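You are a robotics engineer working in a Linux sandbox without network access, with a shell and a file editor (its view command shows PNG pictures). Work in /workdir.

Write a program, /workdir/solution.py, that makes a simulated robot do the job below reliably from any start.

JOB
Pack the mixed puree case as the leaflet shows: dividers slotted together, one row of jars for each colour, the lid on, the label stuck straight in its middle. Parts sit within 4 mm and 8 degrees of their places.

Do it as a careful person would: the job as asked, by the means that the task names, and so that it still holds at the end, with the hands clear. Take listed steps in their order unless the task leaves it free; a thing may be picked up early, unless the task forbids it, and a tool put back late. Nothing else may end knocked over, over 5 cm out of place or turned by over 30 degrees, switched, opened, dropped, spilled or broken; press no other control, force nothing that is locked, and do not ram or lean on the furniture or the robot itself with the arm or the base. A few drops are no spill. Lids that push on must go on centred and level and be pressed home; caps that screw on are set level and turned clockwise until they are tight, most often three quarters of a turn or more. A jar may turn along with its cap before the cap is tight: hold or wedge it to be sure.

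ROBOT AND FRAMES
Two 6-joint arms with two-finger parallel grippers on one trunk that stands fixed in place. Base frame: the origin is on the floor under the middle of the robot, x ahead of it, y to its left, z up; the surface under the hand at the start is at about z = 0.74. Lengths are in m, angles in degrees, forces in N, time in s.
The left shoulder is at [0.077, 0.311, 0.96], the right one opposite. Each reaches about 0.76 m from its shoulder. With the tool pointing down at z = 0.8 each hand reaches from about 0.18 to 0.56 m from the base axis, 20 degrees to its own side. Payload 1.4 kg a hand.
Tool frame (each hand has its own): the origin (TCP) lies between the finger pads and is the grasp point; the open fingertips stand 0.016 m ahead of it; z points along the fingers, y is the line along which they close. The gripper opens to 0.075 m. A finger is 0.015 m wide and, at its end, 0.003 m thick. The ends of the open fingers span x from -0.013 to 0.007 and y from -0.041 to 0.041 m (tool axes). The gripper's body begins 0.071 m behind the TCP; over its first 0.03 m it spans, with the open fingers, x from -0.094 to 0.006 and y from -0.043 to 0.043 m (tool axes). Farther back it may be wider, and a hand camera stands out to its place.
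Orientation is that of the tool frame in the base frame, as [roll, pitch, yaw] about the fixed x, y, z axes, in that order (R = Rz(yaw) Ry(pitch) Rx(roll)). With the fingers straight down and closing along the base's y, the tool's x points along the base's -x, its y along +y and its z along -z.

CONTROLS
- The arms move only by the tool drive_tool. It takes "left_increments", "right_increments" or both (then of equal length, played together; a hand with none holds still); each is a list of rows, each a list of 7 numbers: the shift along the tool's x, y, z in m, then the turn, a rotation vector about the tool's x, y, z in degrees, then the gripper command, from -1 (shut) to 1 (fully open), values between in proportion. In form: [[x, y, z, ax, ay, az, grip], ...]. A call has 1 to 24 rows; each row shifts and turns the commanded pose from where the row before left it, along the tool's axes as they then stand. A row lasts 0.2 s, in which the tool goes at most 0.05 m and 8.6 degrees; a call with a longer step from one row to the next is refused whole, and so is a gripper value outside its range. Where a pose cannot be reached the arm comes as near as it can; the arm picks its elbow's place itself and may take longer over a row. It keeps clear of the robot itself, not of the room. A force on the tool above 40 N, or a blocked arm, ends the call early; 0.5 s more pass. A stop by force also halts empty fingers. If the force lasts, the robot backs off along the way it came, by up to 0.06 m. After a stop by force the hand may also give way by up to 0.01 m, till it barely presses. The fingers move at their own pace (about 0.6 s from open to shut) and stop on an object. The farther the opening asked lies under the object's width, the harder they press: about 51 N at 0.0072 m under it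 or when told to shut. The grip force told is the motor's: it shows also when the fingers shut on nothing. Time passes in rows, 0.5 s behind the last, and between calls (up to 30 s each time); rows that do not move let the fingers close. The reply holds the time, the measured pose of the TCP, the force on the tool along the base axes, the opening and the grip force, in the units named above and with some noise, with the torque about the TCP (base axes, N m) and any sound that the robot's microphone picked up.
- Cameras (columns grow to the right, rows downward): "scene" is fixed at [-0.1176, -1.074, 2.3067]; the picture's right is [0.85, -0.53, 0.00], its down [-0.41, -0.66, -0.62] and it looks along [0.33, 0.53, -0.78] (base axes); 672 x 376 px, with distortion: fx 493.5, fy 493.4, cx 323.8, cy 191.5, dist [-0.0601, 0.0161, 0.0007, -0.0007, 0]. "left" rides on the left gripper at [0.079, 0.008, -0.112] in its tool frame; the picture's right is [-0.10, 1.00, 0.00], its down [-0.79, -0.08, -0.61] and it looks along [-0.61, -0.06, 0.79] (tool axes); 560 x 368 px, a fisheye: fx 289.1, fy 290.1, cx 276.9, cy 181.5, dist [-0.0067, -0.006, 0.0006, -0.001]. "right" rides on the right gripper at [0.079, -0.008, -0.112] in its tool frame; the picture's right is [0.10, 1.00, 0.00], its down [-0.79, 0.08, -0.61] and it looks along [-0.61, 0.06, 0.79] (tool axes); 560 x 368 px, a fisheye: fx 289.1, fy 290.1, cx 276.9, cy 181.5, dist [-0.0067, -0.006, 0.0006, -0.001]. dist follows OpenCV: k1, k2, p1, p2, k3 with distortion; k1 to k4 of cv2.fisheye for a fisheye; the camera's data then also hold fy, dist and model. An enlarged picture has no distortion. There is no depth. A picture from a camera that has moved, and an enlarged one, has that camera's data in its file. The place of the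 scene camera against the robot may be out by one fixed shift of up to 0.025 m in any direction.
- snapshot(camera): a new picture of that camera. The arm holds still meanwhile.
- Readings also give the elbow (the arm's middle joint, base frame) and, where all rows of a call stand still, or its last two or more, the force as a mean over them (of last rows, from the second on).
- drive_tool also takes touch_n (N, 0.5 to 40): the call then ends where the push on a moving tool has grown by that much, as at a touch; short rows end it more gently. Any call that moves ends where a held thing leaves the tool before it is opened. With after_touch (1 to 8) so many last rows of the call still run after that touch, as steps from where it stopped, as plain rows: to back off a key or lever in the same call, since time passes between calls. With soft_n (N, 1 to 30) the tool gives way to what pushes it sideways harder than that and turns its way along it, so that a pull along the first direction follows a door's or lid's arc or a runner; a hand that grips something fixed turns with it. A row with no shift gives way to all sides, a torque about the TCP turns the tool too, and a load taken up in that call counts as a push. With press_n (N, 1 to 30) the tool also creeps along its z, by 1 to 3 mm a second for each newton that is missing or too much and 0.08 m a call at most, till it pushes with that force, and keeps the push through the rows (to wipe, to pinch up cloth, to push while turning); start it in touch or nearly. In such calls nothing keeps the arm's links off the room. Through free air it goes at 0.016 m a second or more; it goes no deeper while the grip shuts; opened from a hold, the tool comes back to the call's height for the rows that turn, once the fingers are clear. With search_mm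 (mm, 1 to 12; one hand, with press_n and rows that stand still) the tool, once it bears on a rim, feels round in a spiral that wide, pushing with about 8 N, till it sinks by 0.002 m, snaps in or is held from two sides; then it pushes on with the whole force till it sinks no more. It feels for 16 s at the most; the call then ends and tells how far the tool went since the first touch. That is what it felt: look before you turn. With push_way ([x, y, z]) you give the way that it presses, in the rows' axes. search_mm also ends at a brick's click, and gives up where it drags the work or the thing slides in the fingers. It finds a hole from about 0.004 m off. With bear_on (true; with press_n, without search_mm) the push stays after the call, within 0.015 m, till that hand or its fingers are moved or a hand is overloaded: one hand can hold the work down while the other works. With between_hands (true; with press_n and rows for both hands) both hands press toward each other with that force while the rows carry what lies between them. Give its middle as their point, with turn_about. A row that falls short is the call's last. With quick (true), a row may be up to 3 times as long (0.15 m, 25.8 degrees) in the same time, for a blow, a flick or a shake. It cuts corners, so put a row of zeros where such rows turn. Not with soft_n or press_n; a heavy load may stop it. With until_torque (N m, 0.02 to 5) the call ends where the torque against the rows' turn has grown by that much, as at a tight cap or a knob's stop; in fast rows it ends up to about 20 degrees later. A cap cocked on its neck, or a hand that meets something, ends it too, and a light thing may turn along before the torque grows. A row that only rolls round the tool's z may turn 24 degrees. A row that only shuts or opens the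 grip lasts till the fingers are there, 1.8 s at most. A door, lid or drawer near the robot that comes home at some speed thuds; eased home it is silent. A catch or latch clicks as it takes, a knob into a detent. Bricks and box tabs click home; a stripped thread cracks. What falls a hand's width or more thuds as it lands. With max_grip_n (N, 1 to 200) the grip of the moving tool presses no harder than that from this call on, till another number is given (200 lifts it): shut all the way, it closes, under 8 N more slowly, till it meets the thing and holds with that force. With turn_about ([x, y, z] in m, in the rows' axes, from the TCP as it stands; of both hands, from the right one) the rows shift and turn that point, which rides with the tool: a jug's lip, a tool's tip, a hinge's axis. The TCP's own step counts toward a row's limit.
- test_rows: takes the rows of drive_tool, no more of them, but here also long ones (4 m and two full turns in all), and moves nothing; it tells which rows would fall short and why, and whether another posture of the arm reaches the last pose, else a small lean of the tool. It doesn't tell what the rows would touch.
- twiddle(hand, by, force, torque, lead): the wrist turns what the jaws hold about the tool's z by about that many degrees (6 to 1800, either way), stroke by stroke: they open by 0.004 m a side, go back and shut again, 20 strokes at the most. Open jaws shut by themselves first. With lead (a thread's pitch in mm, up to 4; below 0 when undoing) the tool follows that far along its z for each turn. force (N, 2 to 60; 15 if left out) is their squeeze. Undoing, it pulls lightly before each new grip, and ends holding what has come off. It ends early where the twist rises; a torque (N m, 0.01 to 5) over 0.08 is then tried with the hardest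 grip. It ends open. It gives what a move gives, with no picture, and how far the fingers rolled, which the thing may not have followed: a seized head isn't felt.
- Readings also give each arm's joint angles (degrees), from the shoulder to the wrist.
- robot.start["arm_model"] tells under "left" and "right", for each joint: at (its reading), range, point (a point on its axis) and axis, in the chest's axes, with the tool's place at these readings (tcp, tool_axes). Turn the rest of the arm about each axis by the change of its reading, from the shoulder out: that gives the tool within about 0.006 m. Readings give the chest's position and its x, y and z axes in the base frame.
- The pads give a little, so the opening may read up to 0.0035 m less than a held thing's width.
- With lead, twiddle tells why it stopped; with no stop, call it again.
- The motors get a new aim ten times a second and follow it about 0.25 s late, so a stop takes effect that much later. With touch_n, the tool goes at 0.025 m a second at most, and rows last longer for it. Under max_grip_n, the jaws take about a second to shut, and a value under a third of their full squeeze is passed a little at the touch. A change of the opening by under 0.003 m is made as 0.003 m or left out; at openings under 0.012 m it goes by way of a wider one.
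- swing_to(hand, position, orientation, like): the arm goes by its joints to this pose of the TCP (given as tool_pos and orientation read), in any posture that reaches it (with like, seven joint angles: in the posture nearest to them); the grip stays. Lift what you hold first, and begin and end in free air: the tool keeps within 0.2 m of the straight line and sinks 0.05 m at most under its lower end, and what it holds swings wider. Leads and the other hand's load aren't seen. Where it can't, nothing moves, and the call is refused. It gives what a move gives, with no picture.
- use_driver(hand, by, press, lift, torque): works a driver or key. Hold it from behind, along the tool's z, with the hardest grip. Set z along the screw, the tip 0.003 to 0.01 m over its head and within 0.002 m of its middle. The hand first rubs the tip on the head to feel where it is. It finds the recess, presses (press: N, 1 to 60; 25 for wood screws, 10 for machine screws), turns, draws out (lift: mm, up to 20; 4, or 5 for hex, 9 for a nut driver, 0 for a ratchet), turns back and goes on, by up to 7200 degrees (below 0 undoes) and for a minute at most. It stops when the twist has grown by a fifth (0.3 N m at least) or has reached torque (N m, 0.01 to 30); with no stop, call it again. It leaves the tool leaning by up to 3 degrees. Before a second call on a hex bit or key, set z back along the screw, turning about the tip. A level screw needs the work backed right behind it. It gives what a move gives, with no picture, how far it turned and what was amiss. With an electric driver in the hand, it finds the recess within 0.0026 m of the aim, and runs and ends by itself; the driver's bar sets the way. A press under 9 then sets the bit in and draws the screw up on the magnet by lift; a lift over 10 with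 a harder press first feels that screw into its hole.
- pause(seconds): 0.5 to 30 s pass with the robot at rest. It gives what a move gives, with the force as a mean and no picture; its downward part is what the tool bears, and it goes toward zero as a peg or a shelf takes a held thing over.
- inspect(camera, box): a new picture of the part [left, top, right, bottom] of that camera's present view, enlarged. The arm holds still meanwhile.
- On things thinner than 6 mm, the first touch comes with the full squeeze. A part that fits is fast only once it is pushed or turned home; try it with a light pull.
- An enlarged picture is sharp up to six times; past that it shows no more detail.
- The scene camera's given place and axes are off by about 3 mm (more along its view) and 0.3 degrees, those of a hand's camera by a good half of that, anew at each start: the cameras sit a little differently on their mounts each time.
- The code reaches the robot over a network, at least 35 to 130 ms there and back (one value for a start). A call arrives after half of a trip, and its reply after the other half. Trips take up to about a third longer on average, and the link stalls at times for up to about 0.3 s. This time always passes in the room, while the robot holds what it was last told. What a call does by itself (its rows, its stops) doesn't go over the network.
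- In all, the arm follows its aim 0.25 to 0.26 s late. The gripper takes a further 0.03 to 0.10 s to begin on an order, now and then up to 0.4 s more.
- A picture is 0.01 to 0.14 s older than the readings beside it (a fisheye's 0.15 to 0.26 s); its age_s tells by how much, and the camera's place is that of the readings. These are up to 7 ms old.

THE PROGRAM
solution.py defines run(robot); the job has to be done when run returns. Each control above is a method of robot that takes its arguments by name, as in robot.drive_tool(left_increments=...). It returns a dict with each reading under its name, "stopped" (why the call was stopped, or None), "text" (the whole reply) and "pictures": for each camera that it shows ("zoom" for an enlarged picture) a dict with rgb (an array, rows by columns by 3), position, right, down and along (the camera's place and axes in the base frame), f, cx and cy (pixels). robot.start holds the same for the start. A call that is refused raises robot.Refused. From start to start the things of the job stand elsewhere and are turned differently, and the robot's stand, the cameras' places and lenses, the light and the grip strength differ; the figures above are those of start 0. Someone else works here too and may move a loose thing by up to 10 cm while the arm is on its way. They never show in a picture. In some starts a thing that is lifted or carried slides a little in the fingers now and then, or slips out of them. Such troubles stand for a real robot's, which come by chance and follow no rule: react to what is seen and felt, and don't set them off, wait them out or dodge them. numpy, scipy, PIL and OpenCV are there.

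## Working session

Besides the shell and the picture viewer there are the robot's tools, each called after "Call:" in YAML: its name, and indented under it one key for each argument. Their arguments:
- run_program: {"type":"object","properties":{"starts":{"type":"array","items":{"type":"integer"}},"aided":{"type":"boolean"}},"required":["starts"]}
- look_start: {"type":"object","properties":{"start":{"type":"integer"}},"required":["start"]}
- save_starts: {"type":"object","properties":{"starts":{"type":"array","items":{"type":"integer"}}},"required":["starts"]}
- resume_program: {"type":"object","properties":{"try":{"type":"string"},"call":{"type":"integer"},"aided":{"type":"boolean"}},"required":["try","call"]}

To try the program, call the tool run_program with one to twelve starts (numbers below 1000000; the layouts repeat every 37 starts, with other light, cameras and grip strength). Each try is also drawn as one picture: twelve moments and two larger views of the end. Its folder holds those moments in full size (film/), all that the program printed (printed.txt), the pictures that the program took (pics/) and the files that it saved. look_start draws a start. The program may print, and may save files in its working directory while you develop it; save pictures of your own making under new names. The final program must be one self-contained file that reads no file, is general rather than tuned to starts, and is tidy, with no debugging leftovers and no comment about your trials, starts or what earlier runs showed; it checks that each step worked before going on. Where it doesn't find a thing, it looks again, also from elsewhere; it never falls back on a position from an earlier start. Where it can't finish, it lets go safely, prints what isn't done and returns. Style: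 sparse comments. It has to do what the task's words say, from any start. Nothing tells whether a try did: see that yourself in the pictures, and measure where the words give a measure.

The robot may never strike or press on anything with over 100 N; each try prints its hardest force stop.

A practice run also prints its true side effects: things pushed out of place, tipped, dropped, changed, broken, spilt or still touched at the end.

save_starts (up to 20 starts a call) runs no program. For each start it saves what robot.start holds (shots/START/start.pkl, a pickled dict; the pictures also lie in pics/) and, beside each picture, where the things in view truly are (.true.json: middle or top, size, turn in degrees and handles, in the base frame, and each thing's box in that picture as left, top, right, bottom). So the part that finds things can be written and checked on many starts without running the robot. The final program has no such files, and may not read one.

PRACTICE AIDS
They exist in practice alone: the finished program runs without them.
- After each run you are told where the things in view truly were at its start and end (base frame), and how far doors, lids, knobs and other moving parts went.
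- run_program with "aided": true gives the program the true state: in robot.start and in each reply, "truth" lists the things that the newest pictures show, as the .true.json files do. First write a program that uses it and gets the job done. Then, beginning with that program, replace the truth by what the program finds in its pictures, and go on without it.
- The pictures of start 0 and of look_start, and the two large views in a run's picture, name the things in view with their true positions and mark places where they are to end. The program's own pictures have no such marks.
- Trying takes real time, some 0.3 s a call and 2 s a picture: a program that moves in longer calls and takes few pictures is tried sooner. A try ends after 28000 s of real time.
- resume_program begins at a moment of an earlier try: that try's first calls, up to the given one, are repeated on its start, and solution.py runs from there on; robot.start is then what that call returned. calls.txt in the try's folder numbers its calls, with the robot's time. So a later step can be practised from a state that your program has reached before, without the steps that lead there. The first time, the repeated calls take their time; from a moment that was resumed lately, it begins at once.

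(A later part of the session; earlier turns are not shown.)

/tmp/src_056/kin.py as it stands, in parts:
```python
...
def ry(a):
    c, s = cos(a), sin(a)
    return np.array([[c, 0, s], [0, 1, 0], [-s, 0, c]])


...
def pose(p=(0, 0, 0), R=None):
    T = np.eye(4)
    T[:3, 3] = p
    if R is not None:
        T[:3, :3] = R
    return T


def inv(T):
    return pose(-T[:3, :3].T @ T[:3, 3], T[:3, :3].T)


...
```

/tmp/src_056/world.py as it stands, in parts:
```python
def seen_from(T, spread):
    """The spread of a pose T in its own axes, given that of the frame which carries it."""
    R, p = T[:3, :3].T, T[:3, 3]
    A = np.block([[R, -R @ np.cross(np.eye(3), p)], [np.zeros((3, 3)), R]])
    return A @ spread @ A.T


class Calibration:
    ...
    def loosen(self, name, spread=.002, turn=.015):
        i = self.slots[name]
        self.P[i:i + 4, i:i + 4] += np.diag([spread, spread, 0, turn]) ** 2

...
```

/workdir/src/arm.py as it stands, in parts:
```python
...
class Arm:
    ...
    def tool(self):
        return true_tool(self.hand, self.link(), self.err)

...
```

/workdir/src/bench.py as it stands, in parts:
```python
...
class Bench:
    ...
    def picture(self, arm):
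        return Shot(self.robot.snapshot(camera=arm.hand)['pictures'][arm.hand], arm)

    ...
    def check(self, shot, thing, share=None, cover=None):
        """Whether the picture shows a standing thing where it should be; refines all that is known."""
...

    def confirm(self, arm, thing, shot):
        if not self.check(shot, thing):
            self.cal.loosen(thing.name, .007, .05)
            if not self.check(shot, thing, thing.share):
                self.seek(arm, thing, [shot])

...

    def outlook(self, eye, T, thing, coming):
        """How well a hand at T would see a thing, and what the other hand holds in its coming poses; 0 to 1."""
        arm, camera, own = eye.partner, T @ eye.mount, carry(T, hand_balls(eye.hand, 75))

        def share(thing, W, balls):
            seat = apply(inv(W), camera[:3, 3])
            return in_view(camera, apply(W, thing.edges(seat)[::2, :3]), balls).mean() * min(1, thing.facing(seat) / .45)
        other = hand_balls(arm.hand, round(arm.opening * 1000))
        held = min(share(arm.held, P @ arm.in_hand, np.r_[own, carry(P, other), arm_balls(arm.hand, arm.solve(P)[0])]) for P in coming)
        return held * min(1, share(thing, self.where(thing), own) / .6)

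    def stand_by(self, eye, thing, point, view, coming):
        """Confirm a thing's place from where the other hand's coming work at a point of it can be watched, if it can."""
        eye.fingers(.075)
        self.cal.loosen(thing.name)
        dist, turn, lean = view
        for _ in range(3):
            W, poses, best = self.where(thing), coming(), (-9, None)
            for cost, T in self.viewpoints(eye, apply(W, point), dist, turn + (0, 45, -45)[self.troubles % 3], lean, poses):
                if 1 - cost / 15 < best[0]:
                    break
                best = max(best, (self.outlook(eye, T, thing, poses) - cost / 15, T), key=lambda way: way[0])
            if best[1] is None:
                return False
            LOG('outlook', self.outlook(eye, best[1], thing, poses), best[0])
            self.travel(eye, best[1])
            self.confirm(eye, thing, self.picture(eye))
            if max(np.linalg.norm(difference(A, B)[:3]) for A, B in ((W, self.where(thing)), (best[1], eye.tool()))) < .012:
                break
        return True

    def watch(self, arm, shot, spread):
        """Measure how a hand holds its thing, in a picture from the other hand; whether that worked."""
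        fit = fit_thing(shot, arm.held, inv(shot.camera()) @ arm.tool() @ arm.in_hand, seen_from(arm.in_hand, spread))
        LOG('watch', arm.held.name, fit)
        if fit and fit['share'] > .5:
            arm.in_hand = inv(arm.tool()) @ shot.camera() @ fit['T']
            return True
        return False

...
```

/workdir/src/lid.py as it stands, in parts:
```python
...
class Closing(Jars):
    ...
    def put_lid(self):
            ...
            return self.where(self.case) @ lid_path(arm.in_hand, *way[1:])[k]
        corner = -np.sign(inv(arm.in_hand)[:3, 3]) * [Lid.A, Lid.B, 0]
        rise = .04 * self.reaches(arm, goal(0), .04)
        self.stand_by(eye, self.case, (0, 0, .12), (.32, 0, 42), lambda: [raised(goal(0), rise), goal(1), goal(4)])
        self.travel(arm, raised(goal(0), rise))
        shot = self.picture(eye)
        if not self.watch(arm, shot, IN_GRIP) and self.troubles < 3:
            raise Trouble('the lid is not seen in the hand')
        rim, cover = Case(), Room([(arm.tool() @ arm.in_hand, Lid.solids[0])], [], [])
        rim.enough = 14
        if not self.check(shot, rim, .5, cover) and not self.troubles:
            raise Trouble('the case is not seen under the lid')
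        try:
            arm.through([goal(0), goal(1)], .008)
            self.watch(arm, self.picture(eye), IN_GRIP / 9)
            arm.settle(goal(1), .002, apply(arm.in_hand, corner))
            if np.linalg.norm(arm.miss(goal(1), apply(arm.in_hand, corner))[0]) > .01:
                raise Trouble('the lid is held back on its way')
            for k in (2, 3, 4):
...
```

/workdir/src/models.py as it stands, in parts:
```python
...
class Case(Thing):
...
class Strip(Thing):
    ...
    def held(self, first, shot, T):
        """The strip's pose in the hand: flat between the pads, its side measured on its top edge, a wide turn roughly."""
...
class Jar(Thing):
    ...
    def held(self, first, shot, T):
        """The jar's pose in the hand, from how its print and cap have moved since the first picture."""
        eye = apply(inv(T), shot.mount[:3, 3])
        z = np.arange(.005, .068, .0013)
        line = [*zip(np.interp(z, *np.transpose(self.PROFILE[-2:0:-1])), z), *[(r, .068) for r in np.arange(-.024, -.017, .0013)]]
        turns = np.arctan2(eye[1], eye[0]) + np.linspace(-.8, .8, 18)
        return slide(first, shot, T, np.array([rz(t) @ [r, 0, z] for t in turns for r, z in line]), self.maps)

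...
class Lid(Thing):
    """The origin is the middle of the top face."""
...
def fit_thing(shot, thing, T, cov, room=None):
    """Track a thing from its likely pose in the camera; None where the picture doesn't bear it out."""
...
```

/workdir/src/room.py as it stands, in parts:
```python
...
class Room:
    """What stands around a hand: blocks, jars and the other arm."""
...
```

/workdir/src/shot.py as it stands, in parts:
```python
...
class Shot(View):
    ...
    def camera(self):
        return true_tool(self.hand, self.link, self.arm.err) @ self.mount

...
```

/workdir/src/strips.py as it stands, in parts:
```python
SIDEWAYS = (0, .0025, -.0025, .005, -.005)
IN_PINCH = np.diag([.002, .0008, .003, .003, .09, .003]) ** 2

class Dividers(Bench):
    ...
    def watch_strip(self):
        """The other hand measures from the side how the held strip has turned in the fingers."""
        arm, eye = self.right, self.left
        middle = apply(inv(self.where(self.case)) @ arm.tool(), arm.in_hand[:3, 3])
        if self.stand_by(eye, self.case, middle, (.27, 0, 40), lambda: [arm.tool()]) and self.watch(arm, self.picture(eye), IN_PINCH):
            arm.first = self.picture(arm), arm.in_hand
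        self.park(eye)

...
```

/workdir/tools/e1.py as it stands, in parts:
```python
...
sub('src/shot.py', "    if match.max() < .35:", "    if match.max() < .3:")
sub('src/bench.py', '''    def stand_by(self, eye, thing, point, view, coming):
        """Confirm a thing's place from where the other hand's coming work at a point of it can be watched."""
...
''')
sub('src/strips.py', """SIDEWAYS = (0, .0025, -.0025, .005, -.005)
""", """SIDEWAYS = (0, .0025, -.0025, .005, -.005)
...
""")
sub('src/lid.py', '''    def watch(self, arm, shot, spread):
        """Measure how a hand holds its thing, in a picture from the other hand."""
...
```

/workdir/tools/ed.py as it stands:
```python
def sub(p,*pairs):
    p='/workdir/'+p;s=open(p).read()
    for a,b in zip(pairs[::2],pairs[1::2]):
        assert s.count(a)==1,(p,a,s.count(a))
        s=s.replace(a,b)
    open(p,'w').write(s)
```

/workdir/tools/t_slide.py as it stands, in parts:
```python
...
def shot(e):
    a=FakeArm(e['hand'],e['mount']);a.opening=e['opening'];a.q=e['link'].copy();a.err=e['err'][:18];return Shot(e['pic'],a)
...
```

```bash
cd /workdir/tools; cat > /tmp/e.py <<'E'
from ed import sub
sub('src/bench.py', '''    def watch(self, arm, shot, spread):
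        """Measure how a hand holds its thing, in a picture from the other hand; whether that worked."""
        fit = fit_thing(shot, arm.held, inv(shot.camera()) @ arm.tool() @ arm.in_hand, seen_from(arm.in_hand, spread))
''', '''    def watch(self, arm, shot, spread, turns=(0,)):
        """Measure how a hand holds its thing, in a picture from the other hand; whether that worked."""
        guesses = [pose(R=ry(turn)) @ arm.in_hand for turn in turns]
        fits = [fit_thing(shot, arm.held, inv(shot.camera()) @ arm.tool() @ T, seen_from(T, spread)) for T in guesses]
        fit = max(filter(None, fits), key=lambda fit: fit['count'] - fit['odd'] / 2, default=None)
''',
'''    def confirm(self, arm, thing, shot):
        if not self.check(shot, thing):
            self.cal.loosen(thing.name, .007, .05)
            if not self.check(shot, thing, thing.share):''', '''    def confirm(self, arm, thing, shot, cover=None):
        if not self.check(shot, thing, None, cover):
            self.cal.loosen(thing.name, .007, .05)
            if not self.check(shot, thing, thing.share, cover):''',
'''            self.confirm(eye, thing, self.picture(eye))
            if max(''', '''            self.confirm(eye, thing, self.picture(eye), self.cover(eye.partner))
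            if max(''',
'''    def outlook(self''', '''    def cover(self, arm):
        """The held thing, as something that may hide others."""
        return Room([(arm.tool() @ arm.in_hand, solid) for solid in arm.held.solids], [], [])

    def outlook(self''')
sub('src/lid.py', '''        rim, cover = Case(), Room([(arm.tool() @ arm.in_hand, Lid.solids[0])], [], [])
        rim.enough = 14
        if not self.check(shot, rim, .5, cover) and''', '''        rim = Case()
        rim.enough = 14
        if not self.check(shot, rim, .5, self.cover(arm)) and''')
sub('src/strips.py', "IN_PINCH = np.diag([.002, .0008, .003, .003, .09, .003]) ** 2", "IN_PINCH, TURNED = np.diag([.003, .001, .005, .005, .05, .005]) ** 2, (0, -.1, .1, -.2, .2)",
'''        if self.stand_by(eye, self.case, middle, (.27, 0, 40), lambda: [arm.tool()]) and self.watch(arm, self.picture(eye), IN_PINCH):
            arm.first''', '''        ready = self.stand_by(eye, self.case, middle, (.27, 0, 40), lambda: [arm.tool()])
        if ready and self.watch(arm, self.picture(eye), IN_PINCH, TURNED):
            arm.first''')
E
PYTHONPATH=. python /tmp/e.py; grep -n "class Label" -A26 ../src/models.py | head -30; sed -n 1,27p ../src/models.py; cat stubs.py | head -40; cd ..; tools/b.sh x3
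```

```text
199:class Label(Thing):
200-    """The origin is the label's middle; y points to the top of its text."""
201-    name, pattern, level, yaws = 'label', LABEL_PATTERN, .815, range(-126, -50, 6)
202-    A, B, GROUND = .038, .038, (.065, .1)
203-    z, lift, strong, noise, near, share = .815, .002, .4, 2., .28, .8
204-    solids, width = [block(-A, A, -B, B, -.001, 0)], 0
205-
206-    def __init__(self, part=-B):
207-        self.part = part
208-        self.enough = .45 * len(self.edges(None))
209-
210-    def edges(self, eye):
211-        """The outline of the part beyond y = self.part."""
212-        a, b = self.A, self.B
213-        E = [edge([-a + .002, s * b, 0], [a - .002, s * b, 0], [0, -s, 0], step=.003) for s in (1, -1) if s * b >= self.part]
214-        return np.concatenate(E + [edge([s * a, self.part + .002, 0], [s * a, b - .002, 0], [-s, 0, 0], step=.003) for s in (1, -1)])
215-
216-
217-DISPENSER = block(-.052, .052, -.012, .085, -.075, -.001)
218-
219-
220-def fit_thing(shot, thing, T, cov, room=None):
221-    """Track a thing from its likely pose in the camera; None where the picture doesn't bear it out."""
222-    E = thing.edges(inv(T)[:3, 3])
223-    if room:
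224-        E = E[~room.hides(shot.camera()[:3, 3], apply(shot.camera() @ T, E[:, :3]))]
225-    fit = len(E) >= thing.enough and track(shot, T, E, thing.maps(shot), shot.free, cov, thing.strong, thing.noise, thing.slack)


def block(x0, x1, y0, y1, z0, z1):
    return np.array([[x0 + x1, y0 + y1, z0 + z1], [x1 - x0, y1 - y0, z1 - z0]]) / 2


def mix(shot, weights):
    return shot.rgb @ np.float32(weights)


class Thing:
    """A thing's edges for the cameras and its solids for the hands, in its own frame."""
    z, strong, noise, enough, weight = TABLE, .25, 1., 30, 0.
    lift, likely, near, share, least, odd, slack = 0., .3, 1., .7, .6, 5., 1.

    def maps(self, shot):
        return [shot.blue]

    def facing(self, eye):
        """The sine of the angle under which an eye sees what there is to measure."""
        return eye[2] / np.linalg.norm(eye)


class Case(Thing):
    name, pattern, level, yaws = 'case', CASE_PATTERN, .815, range(0, 180, 5)
    A, B, H, FLOOR, PITCH = .1125, .084, .075, .004, .057
    OUTER, likely, least, odd = (.1205, .088), .22, .68, 3.3
Bench.measure_held = lambda self, shot: True
true_mount = lambda shots: shots[0].arm.mount
Jar.shows_cap = lambda *a: True
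Jars.count_cells = lambda *a: None
Bench.watch = lambda *a: True
Strip.slid = 'SLID' in __import__('os').environ
Closing.lid_corners = lambda self: apply(raised(self.where(self.case), .078), [[x, y, 0] for x in (-.1, .1) for y in (-.07, .07)])
Labelling.sight_label = lambda self, shot, M, *a: M
Strip.shows_top = lambda *a: True
ok
```

```bash
cd /workdir; cat src/right.py; grep -E " (note|stopped|clear|direct|stray) " runs/056_start41/log.txt | cut -c1-150 | sed -n 1,40p; cat runs/056_start41/printed.txt
```

```text
BEHIND, LEANS = pose([0, 0, -.05]), (0, 8, 16, 22)


def stray_grips():
    """The hand's poses on a jar's cap and body, with the width there."""
    for height, turn, tilt in product((None, .036, .012), D(range(0, 360, 20)), range(-176, 180, 12)):
        if height:
            yield pose([0, 0, height], aim(turn, D(tilt))) @ inv(PAD), .051
        elif abs(tilt) < 95:
            yield on_cap((0, 0, 0), turn, tilt), .044


def leaning(P, heading, lean):
    """The pose of a jar that touches the table at a lean, with its middle over P."""
    R = rz(heading) @ ry(lean)
    return pose([*(P - MIDDLE * R[:, 2])[:2], TABLE + max(r * abs(sin(lean)) - z * cos(lean) for z, r in Jar.PROFILE)], R)


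class Righting(Shifting):
    """Stands a fallen jar up again, if need be after laying it down elsewhere."""

    def locate(self, jar, shots):
        """The match and the pose of a jar that is in a cell of another row, or lies anywhere."""
        for cell in (cell for colour in Jar.HUES if colour != jar.colour for cell in self.open_cells(colour)):
            if sum(bool(jar.shows_cap(shot, self.where(self.case) @ cell)) for shot in shots) > 1:
                return 1, self.where(self.case) @ cell
        known = [self.where(t) for t in (*self.standing, *self.packed, *self.strays)
                 if isinstance(t, Jar) and t.colour == jar.colour and t is not jar]
        views = [(shot, stray_map(shot, jar.colour, known)) for shot in shots]
        return max((fit_stray(views, P) for P in stray_places(views)), key=lambda fit: fit[0], default=(0, None))

    def find_strays(self, shots):
        """Find the jars that stand neither on the table nor in their rows, the plainest first."""
        self.strays, matches = {}, {}
        for jar in self.jars:
            if jar not in self.standing and jar not in self.packed:
                match, T = self.locate(jar, shots)
                LOG('note', 'stray', jar.name, match, T)
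                if match > .3:
                    self.strays[jar], matches[jar] = T, match
        self.strays = {jar: self.strays[jar] for jar in sorted(matches, key=matches.get, reverse=True)}

    def stray_picks(self, arm, jar, T, gone=()):
        """The ways to take a jar that lies at T: cost, grip and opening."""
        room = self.room(arm, [jar, *gone], True)
        for G, width in stray_grips():
            H = T @ G
            if H[2, 2] < -.35 and abs(H[2, 1]) < .6 and self.reaches(arm, H, .07) and self.reaches(arm, H @ BEHIND):
                for spare in (.02, .012, .006):
                    if all(self.allows(arm, room, P, width + spare, .0015) for P in (H, H @ BEHIND, raised(H, .03))):
                        yield abs(H[2, 1]) + .01 / spare + .002 / self.leeway(arm, room, H, width + spare), G, width + spare
                        break

    def rests(self, arm, jar, in_hand, spots, leans):
        """The ways to set a jar down: cost, spot, heading and lean."""
        room, way = self.room(arm, [jar], True), np.sign(held_tilt(in_hand))
        for lean, P, turn in product(way * D(leans), spots, D([0, 45, -45, 80, -80, 110, -110])):
            heading = radial(arm.hand, P) + turn
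            H = carrying(in_hand, leaning(P, heading, lean)[:3, 3], heading, lean)
            if self.reaches(arm, H, .06) and self.allows(arm, room, H, .071, .004):
                yield abs(lean) * 3, P, heading, lean

    def handy_spots(self, arm, jar):
        """Free spots, those with the most room and an easy reach first."""
        room = self.room(arm, [jar], True)
        return sorted(self.free_spots(jar), key=lambda P: abs(np.hypot(P[0] - .06, P[1] - .3 * SIDE[arm.hand]) - .38) / 3
                      - min(room.distances(P[None] + [0, 0, .03])[0], .1))[:60:2]

    def plan_righting(self, jar, T, arms, gone=(), at_once=False):
        """The hand, grip and opening that stand a jar up, or else lay it where that can be done."""
        picks = sorted(((*way, arm) for arm in arms for way in self.stray_picks(arm, jar, T, gone)), key=lambda way: way[0])
        spots, found, plans = {arm: self.handy_spots(arm, jar) for arm in arms}, {}, []
        for cost, G, opening, arm in picks:
            key = arm, round(held_tilt(inv(G)), 2), round(G[2, 3], 3)
            if key not in found:
                found[key] = next(self.rests(arm, jar, inv(G), spots[arm], LEANS), None)
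            if found[key]:
                plans.append((cost + found[key][0], arm, G, opening))
        if plans or at_once:
            return min(plans, key=lambda plan: plan[0])[1:] if plans else None
        return next(((arm, G, opening) for _, G, opening, arm in picks[:12] if self.plan_laying(arm, jar, inv(G))), None)

    def plan_laying(self, arm, jar, in_hand):
        ways = self.rests(arm, jar, in_hand, self.handy_spots(arm, jar), [90])
        return next((way for way in islice(ways, 8) if self.plan_righting(jar, leaning(*way[1:]), [arm], at_once=True)), None)

    def set_down(self, arm):
        """Stand the held jar on a free spot, else lay it there."""
        jar = arm.held
        way = next(self.rests(arm, jar, arm.in_hand, self.handy_spots(arm, jar), LEANS), None)
        way = way or self.plan_laying(arm, jar, arm.in_hand)
        if not way:
            raise Trouble(f'there is nowhere to put the {jar.name}')
        T = leaning(*way[1:])
        LOG('note', 'set down', way[1] * 1e3, np.degrees([way[2] - radial(arm.hand, way[1]), way[3], held_tilt(arm.in_hand)]))
        H = carrying(arm.in_hand, T[:3, 3], *way[2:])
        self.travel(arm, raised(H, .06))
        arm.through([raised(H, .012), raised(H, -.002)], .006)
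        self.let_go(arm, .071)
        if T[2, 2] > .5:
            self.stand(jar, pose(T[:3, 3]))
        else:
            self.strays[jar] = T
        arm.line(raised(arm.tool(), .06), .01)
        if jar in self.standing and not self.check(self.look(arm, way[1] + [0, 0, .04], .2, 0, 35), jar, .55):
            raise Trouble(f'the {jar.name} does not stand where it was put')

    def unload_jar(self):
        """Find a cell, else a free spot, for the jar that a hand still holds."""
        arm = self.left if isinstance(self.left.held, Jar) else self.right
        jar, tilt = arm.held, np.degrees(held_tilt(arm.in_hand))
        key = arm, min(TILTS, key=lambda usual: abs(usual - tilt))
        due = next(thing for thing in self.strips + self.jars if thing not in self.packed)
        if self.troubles < 2 and abs(key[1] - tilt) < 8 and arm.opening < .047 and due.name.startswith(jar.colour) and not self.strays:
            ways = [(puts[key], cell) for cell in self.open_cells(jar.colour) for puts in [dict(self.puts(cell))] if key in puts]
            if ways:
                way, cell = min(ways, key=lambda w: w[0])
                return self.cell_jar(arm, jar, cell, *way[1:])
        self.set_down(arm)

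    def sight_stray(self, arm, jar):
        arm.fingers(.075)
        P = apply(self.strays[jar], [0, 0, MIDDLE])
        shots = [self.look(arm, P, .2, turn, lean) for turn, lean in ((-70, 45), (70, 45), (0, 15))]
        match, T = self.locate(jar, shots)
        LOG('note', 'sighted', jar.name, match, T)
        if match < .3:
            raise Trouble(f'the fallen {jar.name} is not where it was')
        self.strays[jar] = T

    def right_jar(self):
        jar = next(iter(self.strays))
        arms = list(self.arms.values())
        plan = self.plan_righting(jar, self.strays[jar], arms)
        if not plan:
            for other in sorted(self.standing, key=lambda t: np.linalg.norm((self.where(t) - self.strays[jar])[:3, 3]))[:3]:
                if isinstance(other, Jar) and self.plan_righting(jar, self.strays[jar], arms, [other]):
                    return self.clear_jar(other, self.where(self.case))
            plan = self.tight().plan_righting(jar, self.strays[jar], arms)
        if plan:
            self.park(plan[0].partner)
            self.sight_stray(plan[0], jar)
            plan = next(filter(None, (bench.plan_righting(jar, self.strays[jar], plan[:1]) for bench in (self, self.tight()))), None)
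        if not plan:
            raise Trouble(f'there is no way to take the fallen {jar.name}')
        arm, G, opening = plan
        LOG('note', 'righting', arm.hand, self.strays[jar] @ G, G, opening)
        H = self.strays[jar] @ G
        arm.fingers(opening)
        self.travel(arm, H @ BEHIND)
        arm.line(H, .005)
        arm.settle(H, .0015)
        width = arm.fingers(0, 50, 4)
        LOG('width', width, arm.miss(H)[0] * 1e3)
        if not .04 < width < .054:
            arm.fingers(opening, rows=3)
            arm.line(H @ BEHIND, .006)
            raise Trouble(f'the fingers missed the fallen {jar.name}')
        on_top, narrow = apply(G, PAD[:3, 3])[2], width < .0475
        if on_top < .02 and narrow or on_top > .05 and not narrow:
            self.strays[jar] = self.strays[jar] @ pose([0, 0, 2 * MIDDLE], ry(np.pi))
        self.take(arm, jar)
        del self.strays[jar]
        arm.came = [H @ BEHIND, H, raised(H, .07)]
        arm.line(raised(arm.tool(), .07), .008)
        self.set_down(arm)
        if any(other is not jar and other not in self.standing and other not in self.packed for other in self.jars):
            raise Trouble('not all jars are accounted for')
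#18/43 clear green jar 1 [ 625. -150.  740.]
#24/60 clear orange jar 4 [625. 100. 740.]
#31/81 note slide right (0.4619 -0.0318 0.7400|[ 0.   0.  95.5]) (0.4757 -0.0002 0.7400|[ 0.   0.  95.5]) (-0.1165 0.0684 0.0757|[180.  28.  90.])
#59/330 direct purple jar 1 left 40 (0.874 0.126 0) (1.41 -0.6 0) [-28.5 -57. ]
#65/371 direct purple jar 2 right 40 (0.855 1.09 0) (1.76 0.868 0) [ 85.5 -57. ]
#71/417 direct purple jar 4 left 48 (1.32 0.26 0) (2.08 -0.669 0) [-85.5 -57. ]
#78/467 direct purple jar 3 left 64 (3.42 -0.978 0) (3.84 -0.863 0.006) [ 28.5 -57. ]
#81/474 note trouble the purple jar 3 is not where it was
#96/514 note slide left (0.4799 -0.0014 0.7400|[ 0.   0.  94.5]) (0.4648 -0.0013 0.7400|[ 0.   0.  94.6]) (0.0084 0.0860 0.0757|[180.  28.  -0.])
#99/536 direct purple jar 3 left 64 (2.18 -0.981 0) (3.91 -0.876 0.006) [ 28.5 -57. ]
#102/543 note trouble the purple jar 3 is not where it was
#116/582 direct purple jar 3 left 64 (2.2 -0.982 0) (3.91 -0.877 0.006) [ 28.5 -57. ]
#119/589 note trouble the purple jar 3 is not where it was
#139/640 direct purple jar 3 left 64 (2.2 -0.981 0) (3.92 -0.877 0.006) [ 28.5 -57. ]
#145/685 direct green jar 1 left 16 (0.0668 -0.131 0) (0.606 -0.772 0) [28.5 -0. ]
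#151/731 direct green jar 2 left 24 (0.337 -0.151 0) (0.805 -0.68 0) [-28.5  -0. ]
#157/771 direct green jar 3 right 40 (0.927 0.26 0) (1.45 1.12 0) [85.5 -0. ]
#161/784 note lost green jar 3 stopped in row 10 (right hand): the held thing left the tool; the commanded pose is now the measured one
#161/784 stopped right the green jar 3 slipped out
#161/784 note trouble the green jar 3 slipped out
#175/820 note stray green jar 4 0.6911 (0.6664 -0.1217 0.7655|[-88.8  90.    0. ])
#175/820 note trouble there is no way to take the fallen green jar 4
#189/854 note stray green jar 4 0.5872 (0.6879 -0.0700 0.7509|[   0.    60.3 -145.6])
#192/861 note sighted green jar 4 0.69 (0.6583 -0.1207 0.7655|[-83.5  90.    0. ])
#192/861 note trouble there is no way to take the fallen green jar 4
#212/908 note stray green jar 4 0.659 (0.6657 -0.1206 0.7655|[-90.4  90.    0. ])
#212/908 note trouble there is no way to take the fallen green jar 4
#232/954 note stray green jar 4 0.6687 (0.6632 -0.1204 0.7655|[-87.1  90.    0. ])
#232/954 note trouble there is no way to take the fallen green jar 4
#252/1000 note stray green jar 4 0.6192 (0.6629 -0.1212 0.7655|[-86.8  90.    0. ])
#252/1000 note trouble there is no way to take the fallen green jar 4
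#272/1046 note stray green jar 4 0.6928 (0.6627 -0.1206 0.7655|[-87.3  90.    0. ])
#272/1046 note trouble there is no way to take the fallen green jar 4
Not done: green jar 3, green jar 4, orange jar 1, orange jar 2, orange jar 3, orange jar 4, lid, label. Gave up because there is no way to take the fallen green jar 4.
```

Call:
run_program:
  starts: [52,41,38,47,49,51]
  aided: true

```text
start 52: the program ran to its end; ended at 1561 s after 992 calls; force stops 0; side effects: none; picture: runs/058_start52/film.png
truly, at the start (base frame, m): puree case middle [0.547, -0.121, 0.777], turned -93.0 degrees; long divider strip middle [0.419, -0.418, 0.772], turned -99.0 degrees; long divider strip middle [0.449, -0.422, 0.772], turned -99.0 degrees; short divider strip middle [0.478, -0.427, 0.773], turned -99.0 degrees; short divider strip middle [0.508, -0.432, 0.773], turned -99.0 degrees; short divider strip middle [0.538, -0.436, 0.773], turned -99.0 degrees; puree jar middle [0.474, 0.239, 0.774], turned 95.0 degrees; puree jar middle [0.586, 0.118, 0.774], turned 11.0 degrees; puree jar middle [0.406, 0.394, 0.774], turned 118.0 degrees; puree jar middle [0.676, 0.085, 0.774], turned 173.0 degrees; puree jar middle [0.395, 0.269, 0.774], turned 90.0 degrees; puree jar middle [0.695, -0.021, 0.774], turned -105.0 degrees; puree jar middle [0.508, 0.42, 0.774], turned -14.0 degrees; puree jar middle [0.401, -0.197, 0.774], turned -155.0 degrees; puree jar middle [0.615, 0.29, 0.774], turned 53.0 degrees; puree jar middle [0.399, 0.116, 0.774], turned -54.0 degrees
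truly, at the end (base frame, m): puree case middle [0.539, -0.098, 0.777], turned -94.0 degrees; case lid middle [0.541, -0.097, 0.804], turned -94.0 degrees; case label middle [0.542, -0.098, 0.818], turned -92.0 degrees; strip holder middle [0.478, -0.427, 0.752], turned -99.0 degrees; nozzle cap middle [0.432, 0.615, 0.749], turned -95.0 degrees; nozzle cap middle [0.502, 0.575, 0.749], turned -55.0 degrees; nozzle cap middle [0.432, 0.7, 0.749], turned -115.0 degrees; nozzle cap middle [0.502, 0.66, 0.749], turned -75.0 degrees

start 41: the program ran to its end; ended at 1571 s after 1079 calls; force stops 0; side effects: none; picture: runs/058_start41/film.png
truly, at the start (base frame, m): puree case middle [0.414, -0.052, 0.777], turned 97.0 degrees; long divider strip middle [0.349, -0.312, 0.772], turned -97.0 degrees; long divider strip middle [0.379, -0.316, 0.772], turned -97.0 degrees; short divider strip middle [0.408, -0.32, 0.773], turned -97.0 degrees; short divider strip middle [0.438, -0.324, 0.773], turned -97.0 degrees; short divider strip middle [0.468, -0.328, 0.773], turned -97.0 degrees; puree jar middle [0.407, 0.459, 0.774], turned -136.0 degrees; puree jar middle [0.506, 0.344, 0.774], turned 2.0 degrees; puree jar middle [0.667, 0.194, 0.774], turned 2.0 degrees; puree jar middle [0.578, 0.119, 0.774], turned -80.0 degrees; puree jar middle [0.66, 0.471, 0.774], turned 156.0 degrees; puree jar middle [0.566, 0.223, 0.774], turned 99.0 degrees; puree jar middle [0.462, 0.249, 0.774], turned 79.0 degrees; puree jar middle [0.434, 0.14, 0.774], turned -21.0 degrees; puree jar middle [0.524, 0.423, 0.774], turned -138.0 degrees; puree jar middle [0.34, 0.23, 0.774], turned 123.0 degrees
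truly, at the end (base frame, m): puree case middle [0.419, -0.024, 0.777], turned 121.0 degrees; case lid middle [0.42, -0.023, 0.804], turned -59.0 degrees; case label middle [0.422, -0.022, 0.818], turned 120.0 degrees; strip holder middle [0.41, -0.32, 0.752], turned -97.0 degrees; lid rest middle [0.644, -0.351, 0.767], turned -76.0 degrees

start 38: the program ran to its end; ended at 1568 s after 1029 calls; force stops 0; side effects: none; picture: runs/058_start38/film.png
truly, at the start (base frame, m): puree case middle [0.477, -0.153, 0.777], turned 179.0 degrees; long divider strip middle [0.248, -0.398, 0.772], turned -89.0 degrees; long divider strip middle [0.278, -0.397, 0.772], turned -89.0 degrees; short divider strip middle [0.308, -0.397, 0.773], turned -89.0 degrees; short divider strip middle [0.338, -0.396, 0.773], turned -89.0 degrees; short divider strip middle [0.368, -0.396, 0.773], turned -89.0 degrees; puree jar middle [0.261, 0.265, 0.774], turned 54.0 degrees; puree jar middle [0.39, 0.066, 0.774], turned 88.0 degrees; puree jar middle [0.445, 0.169, 0.774], turned -21.0 degrees; puree jar middle [0.26, -0.019, 0.774], turned 20.0 degrees; puree jar middle [0.415, 0.437, 0.774], turned 136.0 degrees; puree jar middle [0.551, 0.062, 0.774], turned -138.0 degrees; puree jar middle [0.336, 0.167, 0.774], turned 143.0 degrees; puree jar middle [0.299, 0.075, 0.774], turned 122.0 degrees; puree jar middle [0.428, 0.311, 0.774], turned 160.0 degrees; puree jar middle [0.28, 0.402, 0.774], turned 118.0 degrees
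truly, at the end (base frame, m): puree case middle [0.475, -0.151, 0.777], turned 178.0 degrees; case lid middle [0.476, -0.149, 0.804], turned -2.0 degrees; case label middle [0.475, -0.147, 0.818], turned 179.0 degrees; strip holder middle [0.313, -0.397, 0.752], turned -89.0 degrees; nozzle cap middle [0.352, 0.625, 0.749], turned -55.0 degrees; lid rest middle [0.552, -0.398, 0.767], turned -86.0 degrees; label feeder middle [0.573, 0.286, 0.777], turned -88.0 degrees

start 47: the program ran to its end; ended at 1584 s after 1029 calls; force stops 0; side effects: none; picture: runs/058_start47/film.png
truly, at the start (base frame, m): puree case middle [0.467, -0.206, 0.777], turned -86.0 degrees; long divider strip middle [0.312, -0.507, 0.772], turned -88.0 degrees; long divider strip middle [0.342, -0.505, 0.772], turned -88.0 degrees; short divider strip middle [0.372, -0.504, 0.773], turned -88.0 degrees; short divider strip middle [0.402, -0.503, 0.773], turned -88.0 degrees; short divider strip middle [0.432, -0.502, 0.773], turned -88.0 degrees; puree jar middle [0.521, 0.223, 0.774], turned 87.0 degrees; puree jar middle [0.472, 0.025, 0.774], turned 53.0 degrees; puree jar middle [0.404, 0.147, 0.774], turned 16.0 degrees; puree jar middle [0.652, -0.031, 0.774], turned 97.0 degrees; puree jar middle [0.286, 0.358, 0.774], turned 160.0 degrees; puree jar middle [0.636, -0.178, 0.774], turned -7.0 degrees; puree jar middle [0.519, 0.304, 0.774], turned 12.0 degrees; puree jar middle [0.313, -0.216, 0.774], turned 9.0 degrees; puree jar middle [0.437, 0.403, 0.774], turned -128.0 degrees; puree jar middle [0.354, 0.232, 0.774], turned -43.0 degrees
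truly, at the end (base frame, m): puree case middle [0.47, -0.179, 0.777], turned -79.0 degrees; case lid middle [0.471, -0.18, 0.804], turned -79.0 degrees; case label middle [0.47, -0.18, 0.818], turned -80.0 degrees; strip holder middle [0.373, -0.504, 0.752], turned -88.0 degrees; nozzle cap middle [0.402, 0.525, 0.749], turned -55.0 degrees; nozzle cap middle [0.402, 0.61, 0.749], turned -75.0 degrees; lid rest middle [0.584, -0.491, 0.767], turned -94.0 degrees

start 49: the program ran to its end; ended at 1608 s after 924 calls; force stops 0; side effects: none; picture: runs/058_start49/film.png
truly, at the start (base frame, m): puree case middle [0.456, -0.093, 0.777], turned -95.0 degrees; long divider strip middle [0.294, -0.389, 0.772], turned -91.0 degrees; long divider strip middle [0.324, -0.39, 0.772], turned -91.0 degrees; short divider strip middle [0.354, -0.39, 0.773], turned -91.0 degrees; short divider strip middle [0.384, -0.39, 0.773], turned -91.0 degrees; short divider strip middle [0.414, -0.391, 0.773], turned -91.0 degrees; puree jar middle [0.302, 0.212, 0.774], turned -59.0 degrees; puree jar middle [0.369, 0.111, 0.774], turned 0.0 degrees; puree jar middle [0.31, -0.202, 0.774], turned 112.0 degrees; puree jar middle [0.487, 0.088, 0.774], turned 74.0 degrees; puree jar middle [0.494, 0.27, 0.774], turned -101.0 degrees; puree jar middle [0.324, 0.303, 0.774], turned 178.0 degrees; puree jar middle [0.314, 0.402, 0.774], turned 62.0 degrees; puree jar middle [0.27, -0.057, 0.774], turned -152.0 degrees; puree jar middle [0.414, 0.441, 0.774], turned -102.0 degrees; puree jar middle [0.633, 0.065, 0.774], turned 88.0 degrees
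truly, at the end (base frame, m): puree case middle [0.458, -0.129, 0.777], turned -73.0 degrees; long divider strip middle [0.484, -0.121, 0.77], turned 107.0 degrees; long divider strip middle [0.43, -0.137, 0.77], turned 107.0 degrees; short divider strip middle [0.474, -0.183, 0.769], turned 17.0 degrees; short divider strip middle [0.457, -0.129, 0.769], turned 16.0 degrees; short divider strip middle [0.44, -0.074, 0.769], turned 17.0 degrees; puree jar middle [0.302, 0.212, 0.774], turned -59.0 degrees; puree jar middle [0.369, 0.111, 0.774], turned 0.0 degrees; puree jar middle [0.31, -0.202, 0.774], turned 112.0 degrees; puree jar middle [0.487, 0.088, 0.774], turned 74.0 degrees; puree jar middle [0.494, 0.27, 0.774], turned -101.0 degrees; puree jar middle [0.433, -0.048, 0.778], turned 124.0 degrees; puree jar middle [0.314, 0.402, 0.774], turned 62.0 degrees; puree jar middle [0.483, -0.212, 0.778], turned 110.0 degrees; puree jar middle [0.486, -0.032, 0.778], turned -163.0 degrees; puree jar middle [0.536, -0.195, 0.778], turned 118.0 degrees
Not done: green jar 1, green jar 3, orange jar 1, orange jar 2, orange jar 3, orange jar 4, lid, label. Gave up because a pose is out of reach.

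start 51: the program ran to its end; ended at 1526 s after 1016 calls; force stops 0; side effects: none; picture: runs/058_start51/film.png
truly, at the start (base frame, m): puree case middle [0.401, -0.051, 0.777], turned -88.0 degrees; long divider strip middle [0.24, -0.299, 0.772], turned -100.0 degrees; long divider strip middle [0.269, -0.304, 0.772], turned -100.0 degrees; short divider strip middle [0.299, -0.309, 0.773], turned -100.0 degrees; short divider strip middle [0.328, -0.315, 0.773], turned -100.0 degrees; short divider strip middle [0.358, -0.32, 0.773], turned -100.0 degrees; puree jar middle [0.432, 0.235, 0.774], turned -135.0 degrees; puree jar middle [0.337, 0.394, 0.774], turned -156.0 degrees; puree jar middle [0.287, 0.53, 0.774], turned -69.0 degrees; puree jar middle [0.248, -0.021, 0.774], turned 36.0 degrees; puree jar middle [0.393, 0.506, 0.774], turned 81.0 degrees; puree jar middle [0.605, 0.104, 0.774], turned -173.0 degrees; puree jar middle [0.342, 0.314, 0.774], turned 10.0 degrees; puree jar middle [0.272, 0.166, 0.774], turned -146.0 degrees; puree jar middle [0.447, 0.347, 0.774], turned 121.0 degrees; puree jar middle [0.487, 0.491, 0.774], turned 0.0 degrees
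truly, at the end (base frame, m): puree case middle [0.431, -0.056, 0.777], turned -65.0 degrees; case lid middle [0.431, -0.055, 0.804], turned -65.0 degrees; case label middle [0.433, -0.053, 0.818], turned -66.0 degrees; strip holder middle [0.302, -0.31, 0.752], turned -100.0 degrees; lid rest middle [0.52, -0.357, 0.767], turned -79.0 degrees; nozzle cap middle [0.352, 0.675, 0.749], turned -55.0 degrees; nozzle cap middle [0.282, 0.715, 0.749], turned -95.0 degrees; nozzle cap middle [0.352, 0.76, 0.749], turned -75.0 degrees; label feeder middle [0.629, 0.354, 0.777], turned -98.0 degrees; nozzle cap middle [0.282, 0.8, 0.749], turned -115.0 degrees
```

```bash
cd /workdir; grep -E " (note|stopped|clear|direct|detour) " runs/058_start49/log.txt | cut -c1-170 | head -40; for s in 52 41 38 47 51; do echo == $s; grep -E " (note|stopped) " runs/058_start$s/log.txt | grep -vE "strain|plan|pin" | cut -c1-130 | head -12;  grep " laid" runs/058_start$s/log.txt | tail -1; done
```

```text
#19/45 note slide left (0.4577 -0.0907 0.7400|[ 0.   0.  85.4]) (0.4568 -0.1218 0.7400|[  0.    0.  109.3]) (0.1165 0.0111 0.0736|[180.  40.  90.])
#51/283 note caught short strip 3 0.02285 0
#52/301 direct purple jar 3 right 16 (0.101 1.06 0) (0.719 0.342 0) [-28.5 -57. ]
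#58/344 direct purple jar 2 left 40 (0.932 -0.386 0) (1.66 -0.372 0) [ 28.5 -57. ]
#59/348 note in sight purple jar 2 86
#59/348 note trouble the purple jar 2 is not where it was
#73/383 direct purple jar 4 left 32 (0.69 -0.259 0) (1.49 -0.37 0) [ 28.5 -57. ]
#79/422 direct purple jar 1 left 24 (0.323 0.384 0) (2.72 -0.665 0.003) [ 85.5 -57. ]
#85/460 direct purple jar 2 left 56 (1.74 -0.995 0) (3.1 -0.452 0.003) [-85.5 -57. ]
#92/511 direct green jar 4 left 16 (0.12 0.0156 0) (0.68 -0.925 0) [85.5 -0. ]
#98/556 direct green jar 2 right 16 (0.0931 0.863 0) (1.16 -0.837 0) [-85.5  -0. ]
#104/601 direct green jar 1 left 32 (0.928 -0.138 0) (1.05 -0.803 0) [28.5 -0. ]
#106/608 stopped left a pose is out of reach
#106/608 note trouble a pose is out of reach
#120/646 direct green jar 1 left 32 (0.928 -0.137 0) (1.05 -0.801 0) [28.5 -0. ]
#122/652 stopped left a pose is out of reach
#122/652 note trouble a pose is out of reach
#136/690 direct green jar 1 left 32 (0.928 -0.137 0) (1.05 -0.802 0) [28.5 -0. ]
#138/696 stopped left a pose is out of reach
#138/696 note trouble a pose is out of reach
#158/746 direct green jar 1 left 32 (0.928 -0.138 0) (1.05 -0.802 0) [28.5 -0. ]
#160/752 stopped left a pose is out of reach
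#160/752 note trouble a pose is out of reach
#180/802 direct green jar 1 left 32 (0.928 -0.137 0) (1.05 -0.802 0) [28.5 -0. ]
#182/808 stopped left a pose is out of reach
#182/808 note trouble a pose is out of reach
#202/858 direct green jar 1 left 32 (0.928 -0.136 0) (1.05 -0.802 0) [28.5 -0. ]
#204/864 stopped left a pose is out of reach
#204/864 note trouble a pose is out of reach
#224/914 direct green jar 1 left 32 (0.928 -0.136 0) (1.05 -0.803 0) [28.5 -0. ]
#226/920 stopped left a pose is out of reach
#226/920 note trouble a pose is out of reach
== 52
#25/64 note slide left (0.5426 -0.1234 0.7400|[ 0.   0.  87.3]) (0.5282 -0.0933 0.7400|[ 0.   0.  87.2]) (0.1165 0.0711 0.0736|[18
#107/615 note in sight green jar 4 17
#108/617 note in sight green jar 4 22
#157/991 laid (0.0003 0.0016 0.0005|[0.4 0.4 2.1])
== 41
#25/63 note slide left (0.4146 -0.0523 0.7400|[ 0.   0.  96.5]) (0.4145 -0.0226 0.7400|[  0.    0.  120.4]) (0.1165 -0.0174 0.0736
#153/1078 laid (-0.0000 -0.0018 0.0007|[-1.1 -0.3 -0.7])
== 38
#23/70 note caught long strip 1 0.06535 0
#100/621 note caught green jar 2 0.07304 [2. 0.]
#149/1028 laid (-0.0001 -0.0017 0.0006|[-0.5  0.8  0.7])
== 47
#19/46 note slide right (0.4622 -0.2084 0.7400|[ 0.   0.  93.2]) (0.4625 -0.1778 0.7400|[  0.    0.  101.3]) (-0.1165 0.0084 0.075
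#151/1028 laid (-0.0002 -0.0015 0.0007|[ 0.8  0.2 -1.5])
== 51
#19/45 note slide right (0.4035 -0.0552 0.7400|[ 0.  0. 92.]) (0.4329 -0.0548 0.7400|[  0.   0. 116.]) (-0.0024 0.0860 0.0779|[180
#147/1015 laid (-0.0002 0.0021 0.0006|[ 0.9  0.3 -0.8])
```

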